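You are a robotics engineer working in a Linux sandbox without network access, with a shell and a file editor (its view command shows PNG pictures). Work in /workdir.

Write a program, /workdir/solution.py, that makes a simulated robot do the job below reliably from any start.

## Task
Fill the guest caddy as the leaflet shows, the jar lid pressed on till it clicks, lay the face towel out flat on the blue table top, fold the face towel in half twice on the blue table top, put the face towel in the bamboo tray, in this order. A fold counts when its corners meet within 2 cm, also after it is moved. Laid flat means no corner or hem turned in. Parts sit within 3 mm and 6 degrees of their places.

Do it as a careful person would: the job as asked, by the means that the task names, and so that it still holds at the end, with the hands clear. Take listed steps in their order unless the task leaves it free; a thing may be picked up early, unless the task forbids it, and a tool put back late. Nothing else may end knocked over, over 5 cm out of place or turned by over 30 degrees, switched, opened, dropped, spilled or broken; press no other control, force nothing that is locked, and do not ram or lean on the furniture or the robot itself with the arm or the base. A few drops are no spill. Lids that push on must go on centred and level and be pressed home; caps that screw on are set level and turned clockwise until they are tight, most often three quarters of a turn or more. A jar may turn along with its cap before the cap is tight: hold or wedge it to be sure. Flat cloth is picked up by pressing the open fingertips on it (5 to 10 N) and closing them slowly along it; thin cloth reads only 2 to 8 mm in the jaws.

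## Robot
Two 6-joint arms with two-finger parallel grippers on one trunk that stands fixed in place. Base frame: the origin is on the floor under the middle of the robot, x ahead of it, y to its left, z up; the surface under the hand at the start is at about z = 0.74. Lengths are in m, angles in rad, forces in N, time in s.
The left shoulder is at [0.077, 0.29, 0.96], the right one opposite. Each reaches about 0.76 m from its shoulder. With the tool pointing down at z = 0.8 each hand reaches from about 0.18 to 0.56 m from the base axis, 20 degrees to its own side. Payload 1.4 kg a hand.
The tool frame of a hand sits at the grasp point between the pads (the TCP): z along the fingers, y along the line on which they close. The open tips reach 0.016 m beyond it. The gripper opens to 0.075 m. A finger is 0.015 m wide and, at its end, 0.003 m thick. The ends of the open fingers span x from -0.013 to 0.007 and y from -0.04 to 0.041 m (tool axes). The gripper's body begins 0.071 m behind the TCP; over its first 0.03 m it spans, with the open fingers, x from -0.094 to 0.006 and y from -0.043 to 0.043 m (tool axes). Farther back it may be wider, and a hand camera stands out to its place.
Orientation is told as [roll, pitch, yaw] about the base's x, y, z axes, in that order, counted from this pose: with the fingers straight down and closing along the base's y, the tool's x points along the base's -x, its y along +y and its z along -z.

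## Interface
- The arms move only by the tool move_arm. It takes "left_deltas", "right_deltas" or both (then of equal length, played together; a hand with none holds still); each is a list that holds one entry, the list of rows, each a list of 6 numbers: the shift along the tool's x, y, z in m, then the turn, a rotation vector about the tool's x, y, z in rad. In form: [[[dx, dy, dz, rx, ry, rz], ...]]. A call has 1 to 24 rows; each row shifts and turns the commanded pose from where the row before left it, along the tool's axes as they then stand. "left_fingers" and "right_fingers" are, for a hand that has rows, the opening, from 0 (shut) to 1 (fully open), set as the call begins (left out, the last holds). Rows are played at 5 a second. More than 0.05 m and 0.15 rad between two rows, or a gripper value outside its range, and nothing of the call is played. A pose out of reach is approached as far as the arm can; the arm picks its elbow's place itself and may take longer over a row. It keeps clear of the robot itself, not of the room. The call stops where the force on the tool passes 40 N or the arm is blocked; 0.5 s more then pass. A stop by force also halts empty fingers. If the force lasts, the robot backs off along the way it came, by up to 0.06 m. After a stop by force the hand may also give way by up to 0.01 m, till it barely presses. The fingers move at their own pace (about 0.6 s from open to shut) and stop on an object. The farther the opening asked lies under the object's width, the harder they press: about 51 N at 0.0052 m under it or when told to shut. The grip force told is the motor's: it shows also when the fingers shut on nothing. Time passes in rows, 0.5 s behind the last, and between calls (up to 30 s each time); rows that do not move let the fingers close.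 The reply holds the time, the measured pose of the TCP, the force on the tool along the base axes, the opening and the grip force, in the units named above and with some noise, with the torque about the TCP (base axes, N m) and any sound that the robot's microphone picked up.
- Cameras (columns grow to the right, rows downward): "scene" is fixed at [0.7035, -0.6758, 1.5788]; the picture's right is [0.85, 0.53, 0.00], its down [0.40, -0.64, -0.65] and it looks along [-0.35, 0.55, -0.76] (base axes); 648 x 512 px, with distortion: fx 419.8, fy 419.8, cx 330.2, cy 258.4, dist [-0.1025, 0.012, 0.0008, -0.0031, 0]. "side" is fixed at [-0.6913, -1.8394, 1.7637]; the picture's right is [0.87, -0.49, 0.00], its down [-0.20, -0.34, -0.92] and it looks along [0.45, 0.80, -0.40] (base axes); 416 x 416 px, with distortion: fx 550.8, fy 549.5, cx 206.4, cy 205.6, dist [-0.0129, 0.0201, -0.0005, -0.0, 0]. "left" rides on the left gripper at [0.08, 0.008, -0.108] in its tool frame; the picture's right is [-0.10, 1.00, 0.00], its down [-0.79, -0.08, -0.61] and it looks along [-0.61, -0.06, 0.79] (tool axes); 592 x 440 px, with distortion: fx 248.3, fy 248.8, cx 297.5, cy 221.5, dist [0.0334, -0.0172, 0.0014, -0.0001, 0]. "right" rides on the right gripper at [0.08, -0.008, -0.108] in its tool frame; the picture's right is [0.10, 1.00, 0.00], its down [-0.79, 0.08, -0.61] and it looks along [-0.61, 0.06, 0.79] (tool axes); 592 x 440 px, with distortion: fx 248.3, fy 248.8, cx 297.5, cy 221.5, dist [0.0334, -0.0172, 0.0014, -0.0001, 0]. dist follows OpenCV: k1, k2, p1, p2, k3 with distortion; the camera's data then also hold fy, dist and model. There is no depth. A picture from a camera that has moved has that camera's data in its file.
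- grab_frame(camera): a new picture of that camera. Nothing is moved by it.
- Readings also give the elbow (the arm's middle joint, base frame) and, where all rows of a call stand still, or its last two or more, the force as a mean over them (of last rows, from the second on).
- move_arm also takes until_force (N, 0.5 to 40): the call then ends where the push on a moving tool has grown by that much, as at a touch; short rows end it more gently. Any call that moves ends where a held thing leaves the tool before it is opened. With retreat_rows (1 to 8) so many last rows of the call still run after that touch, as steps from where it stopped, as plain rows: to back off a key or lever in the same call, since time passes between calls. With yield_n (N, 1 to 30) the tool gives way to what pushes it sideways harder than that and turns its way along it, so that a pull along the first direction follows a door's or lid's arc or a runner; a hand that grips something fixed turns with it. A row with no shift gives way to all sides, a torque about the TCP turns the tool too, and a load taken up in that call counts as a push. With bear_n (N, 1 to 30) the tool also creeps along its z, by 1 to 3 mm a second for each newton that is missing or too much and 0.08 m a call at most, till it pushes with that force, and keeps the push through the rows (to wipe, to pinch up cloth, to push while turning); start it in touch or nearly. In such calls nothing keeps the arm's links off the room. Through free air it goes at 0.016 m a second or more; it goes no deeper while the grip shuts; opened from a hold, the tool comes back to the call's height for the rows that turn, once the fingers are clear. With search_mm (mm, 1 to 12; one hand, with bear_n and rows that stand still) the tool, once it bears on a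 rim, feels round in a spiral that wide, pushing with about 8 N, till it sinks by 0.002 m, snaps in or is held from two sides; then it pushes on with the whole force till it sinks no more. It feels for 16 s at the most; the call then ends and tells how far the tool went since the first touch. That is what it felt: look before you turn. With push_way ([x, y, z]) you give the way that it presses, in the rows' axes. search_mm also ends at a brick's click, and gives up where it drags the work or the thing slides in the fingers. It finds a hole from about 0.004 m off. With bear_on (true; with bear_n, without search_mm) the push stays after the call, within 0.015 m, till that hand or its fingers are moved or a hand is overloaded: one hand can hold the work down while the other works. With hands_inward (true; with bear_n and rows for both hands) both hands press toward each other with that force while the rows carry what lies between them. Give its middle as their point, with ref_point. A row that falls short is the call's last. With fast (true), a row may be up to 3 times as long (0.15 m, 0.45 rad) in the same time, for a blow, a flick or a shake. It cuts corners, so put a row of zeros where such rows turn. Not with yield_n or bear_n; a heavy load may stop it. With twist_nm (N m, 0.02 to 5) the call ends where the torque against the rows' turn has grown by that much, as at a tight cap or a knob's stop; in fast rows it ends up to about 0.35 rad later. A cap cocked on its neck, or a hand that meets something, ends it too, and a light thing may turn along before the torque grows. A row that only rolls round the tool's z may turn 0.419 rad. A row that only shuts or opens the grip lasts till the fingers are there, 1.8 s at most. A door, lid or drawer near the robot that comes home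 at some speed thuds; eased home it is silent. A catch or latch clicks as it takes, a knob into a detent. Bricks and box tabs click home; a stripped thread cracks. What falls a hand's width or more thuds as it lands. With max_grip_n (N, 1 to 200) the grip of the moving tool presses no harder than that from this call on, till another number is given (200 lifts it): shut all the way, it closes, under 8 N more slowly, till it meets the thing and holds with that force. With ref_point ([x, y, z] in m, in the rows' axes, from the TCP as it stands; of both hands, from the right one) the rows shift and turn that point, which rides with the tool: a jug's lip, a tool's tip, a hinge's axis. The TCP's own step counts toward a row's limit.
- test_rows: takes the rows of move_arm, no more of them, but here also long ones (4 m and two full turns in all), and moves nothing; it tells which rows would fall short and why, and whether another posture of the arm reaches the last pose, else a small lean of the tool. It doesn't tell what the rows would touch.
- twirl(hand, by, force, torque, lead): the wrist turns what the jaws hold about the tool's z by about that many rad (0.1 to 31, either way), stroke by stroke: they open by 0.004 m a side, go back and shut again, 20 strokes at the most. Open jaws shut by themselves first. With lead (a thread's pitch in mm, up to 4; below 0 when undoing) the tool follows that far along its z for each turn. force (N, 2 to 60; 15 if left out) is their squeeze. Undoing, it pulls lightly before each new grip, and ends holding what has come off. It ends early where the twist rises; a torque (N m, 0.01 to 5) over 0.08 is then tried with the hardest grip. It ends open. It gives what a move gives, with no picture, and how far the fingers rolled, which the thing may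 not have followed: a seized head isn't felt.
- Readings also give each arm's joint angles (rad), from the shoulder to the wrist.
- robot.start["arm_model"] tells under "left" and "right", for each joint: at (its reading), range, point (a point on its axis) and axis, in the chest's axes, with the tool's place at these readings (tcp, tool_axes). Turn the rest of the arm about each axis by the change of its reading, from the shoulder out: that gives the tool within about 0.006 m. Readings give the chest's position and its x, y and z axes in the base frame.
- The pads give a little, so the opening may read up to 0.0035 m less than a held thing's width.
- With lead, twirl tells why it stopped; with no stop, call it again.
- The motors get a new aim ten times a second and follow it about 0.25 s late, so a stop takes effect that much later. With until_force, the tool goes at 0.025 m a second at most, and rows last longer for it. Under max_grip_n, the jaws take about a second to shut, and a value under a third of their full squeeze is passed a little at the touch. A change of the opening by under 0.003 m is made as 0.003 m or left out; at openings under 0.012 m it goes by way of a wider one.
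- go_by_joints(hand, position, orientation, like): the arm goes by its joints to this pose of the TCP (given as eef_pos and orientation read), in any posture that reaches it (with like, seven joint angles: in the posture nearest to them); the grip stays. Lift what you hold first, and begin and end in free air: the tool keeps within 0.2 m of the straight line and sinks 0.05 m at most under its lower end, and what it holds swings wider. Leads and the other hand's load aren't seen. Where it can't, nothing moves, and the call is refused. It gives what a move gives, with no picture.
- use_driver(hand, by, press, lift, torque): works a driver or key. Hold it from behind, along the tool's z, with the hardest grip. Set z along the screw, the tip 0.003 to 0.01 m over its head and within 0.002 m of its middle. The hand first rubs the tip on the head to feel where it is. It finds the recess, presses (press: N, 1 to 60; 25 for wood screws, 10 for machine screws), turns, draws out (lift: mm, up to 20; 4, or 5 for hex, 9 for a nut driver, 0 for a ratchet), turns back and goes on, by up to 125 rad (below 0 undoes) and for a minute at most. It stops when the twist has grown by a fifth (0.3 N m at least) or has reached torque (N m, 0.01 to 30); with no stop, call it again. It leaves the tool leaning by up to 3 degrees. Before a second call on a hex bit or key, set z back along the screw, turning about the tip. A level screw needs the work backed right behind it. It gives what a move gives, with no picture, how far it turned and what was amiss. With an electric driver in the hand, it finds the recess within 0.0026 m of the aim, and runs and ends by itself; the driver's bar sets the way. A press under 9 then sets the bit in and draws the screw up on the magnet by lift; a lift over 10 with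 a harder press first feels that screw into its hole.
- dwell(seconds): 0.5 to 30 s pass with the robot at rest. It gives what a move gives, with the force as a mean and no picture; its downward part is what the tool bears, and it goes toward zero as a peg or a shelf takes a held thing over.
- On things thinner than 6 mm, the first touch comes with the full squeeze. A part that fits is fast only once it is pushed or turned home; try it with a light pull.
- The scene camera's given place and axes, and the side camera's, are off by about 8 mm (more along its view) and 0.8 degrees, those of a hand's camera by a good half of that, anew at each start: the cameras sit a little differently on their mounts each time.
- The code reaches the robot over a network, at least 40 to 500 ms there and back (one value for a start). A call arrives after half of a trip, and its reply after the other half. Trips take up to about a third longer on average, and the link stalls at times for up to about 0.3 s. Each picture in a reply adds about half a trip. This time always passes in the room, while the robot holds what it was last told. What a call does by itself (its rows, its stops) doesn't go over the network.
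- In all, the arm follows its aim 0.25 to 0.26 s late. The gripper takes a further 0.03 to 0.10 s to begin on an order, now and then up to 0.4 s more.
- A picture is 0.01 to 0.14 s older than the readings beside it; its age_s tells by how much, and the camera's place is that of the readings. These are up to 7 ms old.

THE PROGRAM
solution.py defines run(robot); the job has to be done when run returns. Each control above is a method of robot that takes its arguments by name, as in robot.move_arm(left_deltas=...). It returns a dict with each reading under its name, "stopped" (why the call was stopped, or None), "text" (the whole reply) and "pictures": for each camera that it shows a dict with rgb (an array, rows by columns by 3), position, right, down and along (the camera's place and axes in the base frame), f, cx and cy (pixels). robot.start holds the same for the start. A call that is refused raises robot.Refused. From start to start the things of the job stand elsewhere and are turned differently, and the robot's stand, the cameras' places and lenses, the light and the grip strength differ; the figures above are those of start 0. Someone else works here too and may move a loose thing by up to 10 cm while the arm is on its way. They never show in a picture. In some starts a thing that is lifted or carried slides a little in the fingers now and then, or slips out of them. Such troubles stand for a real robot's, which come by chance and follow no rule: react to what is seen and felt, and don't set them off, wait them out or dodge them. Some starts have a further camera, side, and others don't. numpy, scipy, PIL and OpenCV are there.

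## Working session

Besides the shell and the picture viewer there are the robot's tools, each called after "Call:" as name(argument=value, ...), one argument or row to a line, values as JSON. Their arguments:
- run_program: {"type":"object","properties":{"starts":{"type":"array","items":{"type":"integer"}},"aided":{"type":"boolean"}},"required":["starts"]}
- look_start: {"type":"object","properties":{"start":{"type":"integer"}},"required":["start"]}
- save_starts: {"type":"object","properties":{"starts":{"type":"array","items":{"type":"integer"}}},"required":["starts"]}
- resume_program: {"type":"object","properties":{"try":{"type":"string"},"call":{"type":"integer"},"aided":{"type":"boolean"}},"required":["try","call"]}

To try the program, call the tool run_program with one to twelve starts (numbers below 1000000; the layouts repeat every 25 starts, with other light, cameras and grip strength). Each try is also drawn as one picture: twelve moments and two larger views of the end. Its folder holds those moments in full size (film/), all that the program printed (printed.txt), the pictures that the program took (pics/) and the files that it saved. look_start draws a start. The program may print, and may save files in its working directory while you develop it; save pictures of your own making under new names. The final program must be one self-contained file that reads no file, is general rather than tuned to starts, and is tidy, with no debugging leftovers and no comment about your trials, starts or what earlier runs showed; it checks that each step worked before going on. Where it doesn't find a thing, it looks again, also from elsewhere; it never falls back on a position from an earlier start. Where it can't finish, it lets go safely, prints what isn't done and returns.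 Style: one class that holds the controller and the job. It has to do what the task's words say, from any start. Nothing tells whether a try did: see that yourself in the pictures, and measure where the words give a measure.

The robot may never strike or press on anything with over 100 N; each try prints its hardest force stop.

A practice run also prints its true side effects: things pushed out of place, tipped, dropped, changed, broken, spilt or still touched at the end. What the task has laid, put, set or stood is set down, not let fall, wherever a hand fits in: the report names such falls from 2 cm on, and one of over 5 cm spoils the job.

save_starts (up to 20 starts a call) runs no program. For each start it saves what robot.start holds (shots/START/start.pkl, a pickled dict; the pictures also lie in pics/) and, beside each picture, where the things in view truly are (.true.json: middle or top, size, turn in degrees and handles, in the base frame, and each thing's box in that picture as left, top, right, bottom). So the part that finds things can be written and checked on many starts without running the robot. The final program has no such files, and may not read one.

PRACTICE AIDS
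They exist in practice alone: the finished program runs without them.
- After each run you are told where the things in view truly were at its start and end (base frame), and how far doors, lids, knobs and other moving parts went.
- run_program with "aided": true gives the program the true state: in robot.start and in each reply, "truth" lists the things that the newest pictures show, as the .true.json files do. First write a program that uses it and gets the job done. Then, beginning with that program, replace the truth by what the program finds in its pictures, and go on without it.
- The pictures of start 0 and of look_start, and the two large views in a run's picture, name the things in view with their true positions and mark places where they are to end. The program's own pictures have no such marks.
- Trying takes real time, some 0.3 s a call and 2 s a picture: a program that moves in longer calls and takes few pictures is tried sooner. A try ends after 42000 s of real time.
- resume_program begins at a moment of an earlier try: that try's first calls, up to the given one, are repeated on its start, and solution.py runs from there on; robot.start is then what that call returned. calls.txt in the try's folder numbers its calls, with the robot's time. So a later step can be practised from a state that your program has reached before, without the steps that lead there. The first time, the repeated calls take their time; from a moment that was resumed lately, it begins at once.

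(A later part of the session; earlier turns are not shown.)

```bash
cd /workdir; cp -r src dev/src_075; cat dev/ed.py; grep -n "table_front" src/*.py; cd dev; python - <<'E'
from ed import edit
edit('src/35_cloth.py',
 ("SLANT = 0.28\n", ""),
 ("SHORT = 0.019 ", "SHORT = 0.017 "))
edit('src/70_towel.py',
 ("heading(inward) + SLANT + twist", "heading(inward) + twist"),
 ("hand, sign, stages = \"right\", np.sign(inward[1]), SCOOPS[layers]", "hand, sign, stages = \"right\", np.sign(inward.sum()), SCOOPS[layers]"),
 ("""        edge = self.table_front or self.things["tray"].p[0] - SHAPES["tray"].size[0]
        front = max(edge + 0.01, STAND.half[0] + 0.03)
""", """        front = max(self.table_edge() + 0.01, STAND.half[0] + 0.03)
"""),
 ("""    def towel_place(self):
""", """    def table_edge(self):
        return self.table_front or self.things["tray"].p[0] - SHAPES["tray"].size[0]

    def towel_place(self):
"""),
 ("""    def put_cloth_down(self, square, ends=HANDS):
""", """    def safely_on_table(self, square, hands):
        \"\"\"The square; but farther from the table's edge where the hands hold several layers, for the
        towel then hangs doubled and spreads out beyond them.\"\"\"
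        if all(self.reading[hand + "_opening"] < 0.0033 for hand in hands):
            return square
        return square + [max(0.0, self.table_edge() + 0.085 - square[:, 0].min()), 0.0]

    def put_cloth_down(self, square, ends=HANDS):
"""),
 ("""        for hand, corner in zip(ends, corners_of(square)):
            # Cloth""", """        for hand, corner in zip(ends, corners_of(self.safely_on_table(square, hanging))):
            # Cloth"""),
 ("""
        def over(hand, far, height):
            return at(puts[hand].tip[:2] + far * ahead, TABLE + height)

        beyond = next(""", """        self.pinch(takes)
        shift = (self.safely_on_table(square, HANDS) - square)[0]

        def over(hand, far, height):
            return at(puts[hand].tip[:2] + shift + far * ahead, TABLE + height)

        beyond = next("""),
 ("""            for hand in HANDS)), 0.02)
        self.pinch(takes)
""", """            for hand in HANDS)), 0.02)
"""),
 ("np.arange(DRAG + 0.025, 0.02, -0.01) if all(", "np.arange(DRAG + 0.025, -0.03, -0.01) if all("),
 ("            for hand in HANDS)), 0.02)\n", "            for hand in HANDS)), -0.03)\n"),
 ("""        hand, left = "right", leftwards(half)
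        ahead = -turned_left(left)
        attitude, grip = self.scoop(half[3], -left, -0.05 * ahead, 2)
        bite, beside = -grip @ left, grip @ ahead
""", """        hand, left = "right", unit(half[0] - half[1])
        ahead = -turned_left(left)
        attitude, grip = self.scoop(half[3], -left, -0.05 * ahead, 2)
"""),
 ("end = at(goal.xy + (beside + 0.001) * ahead + SHORT * left, TABLE + 0.02)",
  "end = at(start[:2] + ((goal.xy - start[:2]) @ left + SHORT) * left, TABLE + 0.02)"),
 ("""        self.let_slip({hand: -(bite + 0.004) * left}, 0.024)
""", """        self.settle(hand, tip_at(arc([1.0])[0], tool_axes(*leaning(put_roll)[hand])), 0.002, 2)
        self.let_slip({hand: (grip @ left - 0.004) * left}, 0.024)
"""))
E
cd ..; diff dev/src_075/70_towel.py src/70_towel.py
```

```text
def edit(p,*pairs):
    p='/workdir/'+p; s=open(p).read()
    for pr in pairs:
        if len(pr)==2:
            assert s.count(pr[0])>=1,(p,pr[0]); s=s.replace(*pr)
        else:
            a=s.index(pr[0]); b=s.index(pr[1],a+1) if pr[1] else len(s); s=s[:a]+pr[2]+s[b:]
    open(p,'w').write(s)
src/50_core.py:60:        self.table_front = self.leaflet = self.heap = None
src/57_plan.py:80:        return max(self.table_front or 0.0, STAND.half[0] - 0.02)
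src/60_find.py:26:            self.table_front = front[:, 0].max()
src/60_find.py:126:                if self.leaflet is None or self.table_front is None:
src/70_towel.py:37:        edge = self.table_front or self.things["tray"].p[0] - SHAPES["tray"].size[0]
src/70_towel.py:506:        overhang = (self.table_front or 0.0) - cloth.points[:, 0].min()
27a28,30
>     def table_edge(self):
>         return self.table_front or self.things["tray"].p[0] - SHAPES["tray"].size[0]
> 
37,38c40
<         edge = self.table_front or self.things["tray"].p[0] - SHAPES["tray"].size[0]
<         front = max(edge + 0.01, STAND.half[0] + 0.03)
---
>         front = max(self.table_edge() + 0.01, STAND.half[0] + 0.03)
188c190
<         hand, sign, stages = "right", np.sign(inward[1]), SCOOPS[layers]
---
>         hand, sign, stages = "right", np.sign(inward.sum()), SCOOPS[layers]
226a229,235
>     def safely_on_table(self, square, hands):
>         """The square; but farther from the table's edge where the hands hold several layers, for the
>         towel then hangs doubled and spreads out beyond them."""
>         if all(self.reading[hand + "_opening"] < 0.0033 for hand in hands):
>             return square
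>         return square + [max(0.0, self.table_edge() + 0.085 - square[:, 0].min()), 0.0]
> 
232c241
<         for hand, corner in zip(ends, corners_of(square)):
---
>         for hand, corner in zip(ends, corners_of(self.safely_on_table(square, hanging))):
305a315,316
>         self.pinch(takes)
>         shift = (self.safely_on_table(square, HANDS) - square)[0]
308c319
<             return at(puts[hand].tip[:2] + far * ahead, TABLE + height)
---
>             return at(puts[hand].tip[:2] + shift + far * ahead, TABLE + height)
310c321
<         beyond = next((far for far in np.arange(DRAG + 0.025, 0.02, -0.01) if all(
---
>         beyond = next((far for far in np.arange(DRAG + 0.025, -0.03, -0.01) if all(
312,313c323
<             for hand in HANDS)), 0.02)
<         self.pinch(takes)
---
>             for hand in HANDS)), -0.03)
401c411
<                              heading(inward) + SLANT + twist, pitches=(0.3, 0.45, 0.6, 0.7))
---
>                              heading(inward) + twist, pitches=(0.3, 0.45, 0.6, 0.7))
438c448
<         hand, left = "right", leftwards(half)
---
>         hand, left = "right", unit(half[0] - half[1])
441d450
<         bite, beside = -grip @ left, grip @ ahead
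445c454
<             end = at(goal.xy + (beside + 0.001) * ahead + SHORT * left, TABLE + 0.02)
---
>             end = at(start[:2] + ((goal.xy - start[:2]) @ left + SHORT) * left, TABLE + 0.02)
458c467,468
<         self.let_slip({hand: -(bite + 0.004) * left}, 0.024)
---
>         self.settle(hand, tip_at(arc([1.0])[0], tool_axes(*leaning(put_roll)[hand])), 0.002, 2)
>         self.let_slip({hand: (grip @ left - 0.004) * left}, 0.024)
```

```bash
cd /workdir; python - <<'E'
import re,glob,numpy as np
rows=[]
for d in sorted(glob.glob('runs/07[0-5]_start*')+glob.glob('runs/06*_start*')):
    j=None
    try: f=open(d+'/log.txt')
    except: continue
    for l in f:
        m=re.match(r'\[(\d+) \d+\] (\S+) (\[\[.*?\]\]) open (\S+) .*wide (\d+) \[(.*?)\] (.*)',l)
        if not m: continue
        if m[2]=='lay.p1': j=max(eval(m[6]))
        if m[2]=='lay.end' and j: rows.append((j,float(m[4]) if m[4]!='None' else 0)); j=None
r=np.array(rows); print(len(r))
for a,b in ((0,2.8),(2.8,3.3),(3.3,3.8),(3.8,4.5),(4.5,6),(6,30)):
    s=r[(r[:,0]>a)&(r[:,0]<=b),1]; print(a,b,len(s),'open>.95: %.2f'%(s>.95).mean(),'<.6: %.2f'%(s<.6).mean())
E
```

```text
83
0 2.8 6 open>.95: 0.67 <.6: 0.17
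2.8 3.3 6 open>.95: 0.50 <.6: 0.17
3.3 3.8 21 open>.95: 0.52 <.6: 0.14
3.8 4.5 30 open>.95: 0.70 <.6: 0.10
4.5 6 14 open>.95: 0.21 <.6: 0.21
6 30 6 open>.95: 0.00 <.6: 0.67
```

```bash
cd /workdir/dev; python - <<'E'
from ed import edit
edit('src/70_towel.py',
 ("< 0.0033 for hand in hands", "< 0.0048 for hand in hands"),
 ("self.put_cloth_down(square, HANDS[::1 if end in (None, hand) else -1])",
  "self.put_cloth_down(square + [inset - INSET, 0.0], HANDS[::1 if end in (None, hand) else -1])"))
E
cat > x30.py <<'E'
# after each second fold: carries from the table to the table, by several sides and in several ways
T_END = 950
RNG = [None]
def pick(*v): return v[RNG[0].integers(len(v))]
def true_w(J):
    c = tw(J); return 1.0 if c is None else norm(c[:, None, :2] - c[:, :2]).max()
class Again(Exception): pass
_see2 = GuestCaddyJob.see_towel
def see_towel(J, *a):
    if _T[0] > T_END + 130 * (STEP[0] in ('f1', 'f2', 'tray')): raise SystemError('limit')
    return _see2(J, *a)
_scoop = GuestCaddyJob.scoop
def scoop(J, corner, inward, *a):
    r = _scoop(J, corner, inward, *a); log('BITE', im([r[1] @ inward, r[1] @ turned_left(inward)]), 'pitch', r[0][1]); return r
def layer_gap(J, q, lie): return np.array([0.0 if true_w(J) < .045 else 1.0, 0.0])
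_nc = neat_corners
def neat_corners(cloth, lie, slack=0.0):
    return _nc(cloth, lie, slack + ({id(FLAT): 0.0, id(HALF): 0.004}.get(id(lie), 0.012) if inspect.stack()[1].function == 'do_towel' else 0.0))
TAKES = dict(T0=SCOOPS[4], T2=((0.06, 0.24, 0.021, 0.007), (0.036, 0.5, 0.03, 0.0086), (0.024, 0.8, 0.04, 0.0086), (0.0, 0.8, 0.046, 0.011)))
def shift_quarter(J, q, square, family, along, roll, drag):
    hand = 'right'
    def frame(left):
        ahead = -turned_left(left)
        return dict(open=(2, left, -ahead), closed=(3, -left, -ahead), near=(1, ahead, left))[family]
    i, inward, way = frame(leftwards(q))
    (yaw, pitch), grip = J.scoop(q[i], inward, along * way, 4)
    sign, bite, beside = np.sign(inward.sum()), grip @ inward, grip @ way
    crease, ahead = J.crease_place(square); left = turned_left(ahead)
    goal = crease + 0.03 * left + 0.15 * np.array([0 * left, -left, ahead - left, ahead])
    _, inward2, way2 = frame(left)
    hanging, end = 0.15 - bite, goal[i] + bite * inward2 + beside * way2
    J.carry({hand: [J.tip(hand) + at(far * inward, height) for far, height in ((0.02, 0.06), (0.07, hanging + 0.01), (0.09, hanging + 0.06))]},
            {hand: np.array([yaw, pitch, sign * 0.22])}, 0.015)
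    def lead(stations, roll, step, **options):
        if not J.holds_cloth(hand, 4): raise Trouble("a layer of the towel has slipped out")
        J.carry({hand: [at(end + (share * hanging + more) * inward2, TABLE + height - 0.005) for share, more, height in stations]},
                {hand: np.array([heading(sign * inward2) - np.pi / 2, pitch, sign * roll])}, step, **options)
    lead([(1, drag, hanging + 0.06)], 0.3, 0.02, rest=3)
    lead([(1, drag, hanging + 0.03), (0.75, drag, 0.92 * hanging), (0.28, drag * 0.9, 0.48 * hanging), (0.08, drag * 0.4, 0.035), (0.0, 0.0, 0.027)], roll, 0.012)
    J.let_slip({hand: -0.04 * inward2}, 0.055)
    return goal
def put_in_tray(J, q, square):
    for n in range(6):
        v = dict(family=pick(*FAMILIES), along=0.075, roll=pick(0.45, 0.8), drag=pick(0.012, 0.04)); take = pick(*TAKES)
        SCOOPS[4] = TAKES[take]; STEP[:] = 'tray', 0; log('CARRY', n, take, v)
        try: q = shift_quarter(J, q, square, **v)
        except Trouble as e:
            log('TROUBLE carry', e); J.put_cloth_down(square)
        rel(J, 'carry.end')
        cloth = J.see_towel(q, QUARTER.level); q = _nc(cloth, QUARTER, 0.02)
        if q is None or true_w(J) > 0.05: break
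    STEP[:] = 'tug', 0
    with suppress(Trouble): J.shake_out(cloth, J.towel_place(), cloth.middle + [-0.1, 0.1], DEEP)
    raise Again
for _n in ('see_towel', 'put_in_tray', 'layer_gap', 'scoop'): setattr(GuestCaddyJob, _n, globals()[_n])
FAMILIES = ('closed',) * 3 + ('near',) * 3 + ('open',)
def main(robot):
    n = start_number(robot); LIMIT[0] = 100; RNG[0] = np.random.default_rng(n)
    J = towel_job(robot)
    while True:
        with suppress(Again): J.do_towel()
run = tapped(main)
E
cd ..; dev/build.sh dev/spy.py dev/xw.py dev/x30.py; cat dev/t_dry.py | head -80; cat dev/rr.sh
```

```text
2740 solution.py
from t_flip import *
import traceback
def dry(J):
    "perfect kinematic tracking; notes leans and gaps"
    J.reading=dict(J.reading); J.notes=[]; J.gap=1; J.rows_n=0
    def play(aims,fingers=None,**o):
        for i in range(len(next(iter(aims.values())))):
            for h,a in aims.items(): J.aims[h]=np.array(a[i])
            J.gap=min(J.gap,arms_gap(J.arms,J.aims,.03)); J.rows_n+=1
        for h in aims:
            q=J.aims[h]; p,ax=forward(J.arms[h],q)[:2]
            J.reading[h+'_eef_pos']=p; J.reading[h+'_orientation']=Rotation.from_matrix(ax@DOWN).as_euler('xyz')
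            full=np.array(J.reading[h+'_joint angles'],float); full[J.arms[h].used]=q; J.reading[h+'_joint angles']=full
        for h,w in (fingers or {}).items(): J.reading[h+'_opening']=max(w,.004)
    J.play=play; J.holds_cloth=lambda *a:True; J.look=lambda h:Record(landmarks=['tray','caddy']); J.give=lambda h,q,f:np.zeros(6)
    al=J.aloft
    def aloft(h,tips,atts):
        r=al(h,tips,atts); lean=max(norm(rotvec(a@tool_axes(*t).T)) for (p,a),t in zip(r,atts))
        bad=sum(not J.reaches(h,p,opening=.01) for p in r)
        if lean>.05 or bad: J.notes.append('%s%d:%.1f%s'%(h[0],J.step,lean,'!%d'%bad if bad else ''))
        J.step+=1; return r
    J.aloft=aloft
    lp=J.let_slip
    def ls(o,*a): J.notes.append("[%s]"%" ".join("%.2f"%J.attitude(h)[2] for h in o)); return lp(o,*a)
    J.let_slip=ls
    sp=J.spot
    def spot(h,*a,**k):
        r=sp(h,*a,**k); J.notes.append('%s p%s'%(h[0],r and r.attitude[1])); return r
    J.spot=spot
import lib
LAG[:]=0
square_corner=lambda v,c,z=0:c.xy
GuestCaddyJob.scoop.__globals__['square_corner']=square_corner
GuestCaddyJob.scoop.__globals__['top_corner']=lambda v,c,z:c.xy
if __name__=='__main__':
  for s in [int(a) for a in sys.argv[1:]] or [1,2,3,5,7,12,14,17,18,19,21,22]:
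    J=full_job(s); dry(J); sq=J.towel_place(); pts=sq; print(s,'front %.3f'%J.table_front,'near',sq[0],sq[1])
    gap=lambda q,s:(J.layer_gap(q,QUARTER),q)[1]
    for f in (J.fold_once,J.fold_again,J.put_in_tray,lambda q,s:(J.layer_gap(q,STORED),q)[1]):
        J.notes=[];J.step=0;J.gap=1;J.rows_n=0;t0=time.time()
        try: old=pts; pts=f(pts,sq); pts=np.roll(pts,-np.argmin(pts@[1,-1]),0)
        except Trouble as e: J.notes.append('TROUBLE %s'%e)
        print('   ',f.__name__[:9],' '.join(J.notes),'gap %.3f rows %d cpu %.1f'%(J.gap,J.rows_n,time.time()-t0))
        if 'TROUBLE' in ''.join(J.notes): break
        J.park('left','right')
#!/bin/bash
cd /workdir/dev; python rs2.py ${2:-056_start301} ${3:-88} x27r.py "DO='''$(cat $1)'''"; date +%T
```

```bash
cd /workdir/dev; cat > t_d30.py <<'E'
from t_dry import *
src=open('x30.py').read(); G=GuestCaddyJob.scoop.__globals__
exec(src[src.index('TAKES ='):src.index('def put_in_tray')],G)
for s in [1,6,15]:
    J=full_job(s); dry(J); sq=J.towel_place(); pts=sq; print(s,'front %.3f'%J.table_front,'near',sq[0],sq[1])
    def mk(fam,take,roll):
        def f(q,sq):
            G['SCOOPS'][4]=G['TAKES'][take]; return G['shift_quarter'](J,q,sq,fam,.075,roll,.04)
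        f.__name__=fam+take; return f
    for f in (J.fold_once,J.fold_again,*[mk(a,b,.8) for a in ('closed','near','open') for b in ('T2',)]):
        J.notes=[];J.step=0;J.gap=1;J.rows_n=0;t0=time.time()
        try: old=pts; pts=f(pts,sq); pts=np.roll(pts,-np.argmin(pts@[1,-1]),0)
        except Trouble as e: J.notes.append('TROUBLE %s'%e)
        print('   ',f.__name__[:9],' '.join(J.notes),'gap %.3f rows %d cpu %.1f'%(J.gap,J.rows_n,time.time()-t0),(pts[1]*1000).round())
        J.park('left','right')
E
python t_d30.py
```

```text
1 front 0.255 near [0.29 0.  ] [ 0.29 -0.29]
    fold_once l p0.3 r p0.3 l p0.3 r p0.3 l2:0.3 r7:0.2 [0.70 -0.50] r9:0.1 gap 0.048 rows 87 cpu 2.2 [ 316. -320.]
    fold_agai r p0.15 r p0.15 [0.75] gap 0.300 rows 67 cpu 1.4 [ 316. -320.]
    closedT2 r p0.0 r p0.0 [-0.80] r4:0.2 gap 0.322 rows 82 cpu 1.4 [ 316. -292.]
    nearT2 r p0.0 r p0.0 r3:0.1 [0.70] r4:0.1 gap 0.369 rows 84 cpu 1.3 [ 316. -292.]
    openT2 r p0.0 r p0.0 [0.80] gap 0.400 rows 81 cpu 1.3 [ 316. -292.]
6 front 0.205 near [0.23 0.15] [ 0.23 -0.15]
    fold_once l p0.3 r p0.3 l p0.3 r p0.3 r3:0.3 [0.70 -0.70] l8:0.1 gap 0.087 rows 95 cpu 2.2 [ 403. -192.]
    fold_agai r p0.45 r p0.45 [0.75] gap 0.163 rows 71 cpu 1.5 [ 403. -192.]
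    closedT2 r p0.0 r0:0.2 r p0.0 r1:0.2 r2:0.2 r3:0.5 [-0.56] r4:0.2 gap 0.191 rows 90 cpu 2.3 [ 395. -166.]
    nearT2 r p0.0 r p0.0 [0.80] gap 0.304 rows 83 cpu 1.5 [ 395. -166.]
    openT2 r p0.0 r0:0.2 r p0.0 r1:0.1 r2:0.1 [0.80] gap 0.310 rows 86 cpu 1.6 [ 395. -166.]
15 front 0.155 near [0.28 0.11] [ 0.28 -0.18]
    fold_once l pNone l pNone l pNone l pNone l pNone l pNone l pNone l pNone l p0.3 r p0.3 l p0.3 r p0.3 r3:0.3 [0.70 -0.70] l8:0.1 gap 0.067 rows 93 cpu 2.4 [ 403. -192.]
    fold_agai r p0.45 r p0.45 [0.85] gap 0.163 rows 71 cpu 1.5 [ 403. -192.]
    closedT2 r p0.0 r0:0.2 r p0.0 r1:0.2 r2:0.2 r3:0.5 [-0.56] r4:0.2 gap 0.191 rows 90 cpu 2.1 [ 395. -166.]
    nearT2 r p0.0 r p0.0 [0.80] gap 0.304 rows 83 cpu 1.5 [ 395. -166.]
    openT2 r p0.0 r0:0.2 r p0.0 r1:0.1 r2:0.1 [0.80] gap 0.310 rows 86 cpu 1.6 [ 395. -166.]
```

```bash
cd /workdir/dev; python - <<'E'
from ed import edit
edit('dev/x30.py',
 ("""    crease, ahead = J.crease_place(square); left = turned_left(ahead)
    goal = crease + 0.03 * left + 0.15 * np.array([0 * left, -left, ahead - left, ahead])
""","""    ahead, left = np.eye(2)
    goal = [max(J.table_edge() + 0.045, 0.28), max(J.things['tray'].p[1] + 0.175, -0.3)] + 0.15 * np.array([left, 0 * left, ahead, ahead + left])
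"""))
E
python t_d30.py | grep -v fold_; cd ..; dev/build.sh dev/spy.py dev/xw.py dev/x30.py
```

```text
1 front 0.255 near [0.29 0.  ] [ 0.29 -0.29]
    closedT2 r p0.0 r p0.0 [-0.80] r4:0.2 gap 0.320 rows 82 cpu 1.4 [ 300. -295.]
    nearT2 r p0.0 r p0.0 r1:0.1 r3:0.1 [0.70] r4:0.2 gap 0.367 rows 85 cpu 1.4 [ 300. -295.]
    openT2 r p0.0 r p0.0 [0.80] gap 0.396 rows 81 cpu 1.3 [ 300. -295.]
6 front 0.205 near [0.23 0.15] [ 0.23 -0.15]
    closedT2 r p0.0 r0:0.2 r p0.0 r1:0.2 r3:0.4 [-0.51] r4:0.3 gap 0.200 rows 93 cpu 2.2 [ 280. -145.]
    nearT2 r pNone TROUBLE no way to take the towel's edge gap 1.000 rows 0 cpu 0.0 [ 280. -145.]
    openT2 r p0.0 r p0.0 [0.80] gap 0.252 rows 84 cpu 1.4 [ 280. -145.]
15 front 0.155 near [0.28 0.11] [ 0.28 -0.18]
    closedT2 r p0.0 r0:0.2 r p0.0 r1:0.2 r3:0.4 [-0.51] r4:0.3 gap 0.200 rows 93 cpu 2.0 [ 280. -145.]
    nearT2 r pNone TROUBLE no way to take the towel's edge gap 1.000 rows 0 cpu 0.0 [ 280. -145.]
    openT2 r p0.0 r p0.0 [0.80] gap 0.252 rows 84 cpu 1.3 [ 280. -145.]
2740 solution.py
```

```bash
cd /workdir/dev; sed -i 's/J.table_edge() + 0.045, 0.28)/J.table_edge() + 0.045, 0.315)/' x30.py; python t_d30.py | grep -v fold_; cd ..; dev/build.sh dev/spy.py dev/xw.py dev/x30.py
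```

```text
1 front 0.255 near [0.29 0.  ] [ 0.29 -0.29]
    closedT2 r p0.0 r p0.0 [-0.80] r4:0.2 gap 0.324 rows 82 cpu 1.4 [ 315. -295.]
    nearT2 r p0.0 r p0.0 r3:0.1 [0.70] r4:0.1 gap 0.372 rows 84 cpu 1.4 [ 315. -295.]
    openT2 r p0.0 r p0.0 [0.80] gap 0.402 rows 81 cpu 1.3 [ 315. -295.]
6 front 0.205 near [0.23 0.15] [ 0.23 -0.15]
    closedT2 r p0.0 r0:0.2 r p0.0 r1:0.2 r2:0.1 r3:0.5 [-0.44] r4:0.2 gap 0.210 rows 92 cpu 2.0 [ 315. -145.]
    nearT2 r p-0.6 r p-0.6 [0.80] r4:0.1 gap 0.302 rows 85 cpu 1.7 [ 315. -145.]
    openT2 r p0.0 r p0.0 [0.80] gap 0.271 rows 84 cpu 1.6 [ 315. -145.]
15 front 0.155 near [0.28 0.11] [ 0.28 -0.18]
    closedT2 r p0.0 r0:0.2 r p0.0 r1:0.2 r2:0.1 r3:0.5 [-0.44] r4:0.2 gap 0.210 rows 92 cpu 2.5 [ 315. -145.]
    nearT2 r p-0.6 r p-0.6 [0.80] r4:0.1 gap 0.302 rows 85 cpu 1.8 [ 315. -145.]
    openT2 r p0.0 r p0.0 [0.80] gap 0.271 rows 84 cpu 1.7 [ 315. -145.]
2740 solution.py
```

```bash
cd /workdir/dev; sed -i 's/J.table_edge() + 0.045, 0.315)/J.table_edge() + 0.045, 0.335)/' x30.py; python t_d30.py | grep -v fold_; cd ..; dev/build.sh dev/spy.py dev/xw.py dev/x30.py
```

```text
1 front 0.255 near [0.29 0.  ] [ 0.29 -0.29]
    closedT2 r p0.0 r p0.0 [-0.80] r4:0.3 gap 0.330 rows 82 cpu 1.8 [ 335. -295.]
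    nearT2 r p0.0 r p0.0 [0.80] r4:0.2 gap 0.379 rows 84 cpu 1.5 [ 335. -295.]
    openT2 r p0.0 r p0.0 [0.80] gap 0.411 rows 82 cpu 1.4 [ 335. -295.]
6 front 0.205 near [0.23 0.15] [ 0.23 -0.15]
    closedT2 r p0.0 r0:0.2 r p0.0 r1:0.2 r2:0.1 r3:0.6 [-0.37] r4:0.2 gap 0.219 rows 91 cpu 2.2 [ 335. -145.]
    nearT2 r p-0.6 r p-0.6 [0.80] gap 0.313 rows 85 cpu 1.6 [ 335. -145.]
    openT2 r p0.0 r p0.0 [0.80] gap 0.283 rows 84 cpu 1.7 [ 335. -145.]
15 front 0.155 near [0.28 0.11] [ 0.28 -0.18]
    closedT2 r p0.0 r0:0.2 r p0.0 r1:0.2 r2:0.1 r3:0.6 [-0.37] r4:0.2 gap 0.219 rows 91 cpu 2.6 [ 335. -145.]
    nearT2 r p-0.6 r p-0.6 [0.80] gap 0.313 rows 85 cpu 1.9 [ 335. -145.]
    openT2 r p0.0 r p0.0 [0.80] gap 0.283 rows 84 cpu 1.7 [ 335. -145.]
2740 solution.py
```

```bash
cd /workdir/dev; python - <<'E'
from ed import edit
edit('src/70_towel.py',
 ("""        hand, sign, stages = "right", np.sign(inward.sum()), SCOOPS[layers]
""","""        hand, stages = "right", SCOOPS[layers]
        sign = np.sign(wrap(heading(inward) - self.bearing(hand, corner + along)))
"""))
edit('dev/x30.py',("sign, bite, beside = np.sign(inward.sum()),","sign, bite, beside = np.sign(yawed(yaw)[:2, 1] @ inward),"),("0.045, 0.335)","0.045, 0.32)"))
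E
python t_d30.py | grep -v fold_; cd ..; dev/build.sh dev/spy.py dev/xw.py dev/x30.py
```

```text
1 front 0.255 near [0.29 0.  ] [ 0.29 -0.29]
    closedT2 r p0.0 r p0.0 [-0.80] r4:0.2 gap 0.325 rows 82 cpu 1.9 [ 320. -295.]
    nearT2 r p0.0 r p0.0 [-0.80] gap 0.370 rows 89 cpu 1.6 [ 320. -295.]
    openT2 r p0.0 r p0.0 [0.80] gap 0.404 rows 81 cpu 1.9 [ 320. -295.]
6 front 0.205 near [0.23 0.15] [ 0.23 -0.15]
    closedT2 r p0.0 r0:0.2 r p0.0 r1:0.2 r2:0.1 r3:0.5 [-0.44] r4:0.2 gap 0.211 rows 92 cpu 2.5 [ 320. -145.]
    nearT2 r p0.0 r p0.0 [-0.80] gap 0.217 rows 89 cpu 1.8 [ 320. -145.]
    openT2 r p0.0 r p0.0 [0.80] gap 0.274 rows 84 cpu 1.6 [ 320. -145.]
15 front 0.155 near [0.28 0.11] [ 0.28 -0.18]
    closedT2 r p0.0 r0:0.2 r p0.0 r1:0.2 r2:0.1 r3:0.5 [-0.44] r4:0.2 gap 0.211 rows 92 cpu 2.3 [ 320. -145.]
    nearT2 r p0.0 r p0.0 [-0.80] gap 0.217 rows 89 cpu 1.7 [ 320. -145.]
    openT2 r p0.0 r p0.0 [0.80] gap 0.274 rows 84 cpu 1.8 [ 320. -145.]
2741 solution.py
```

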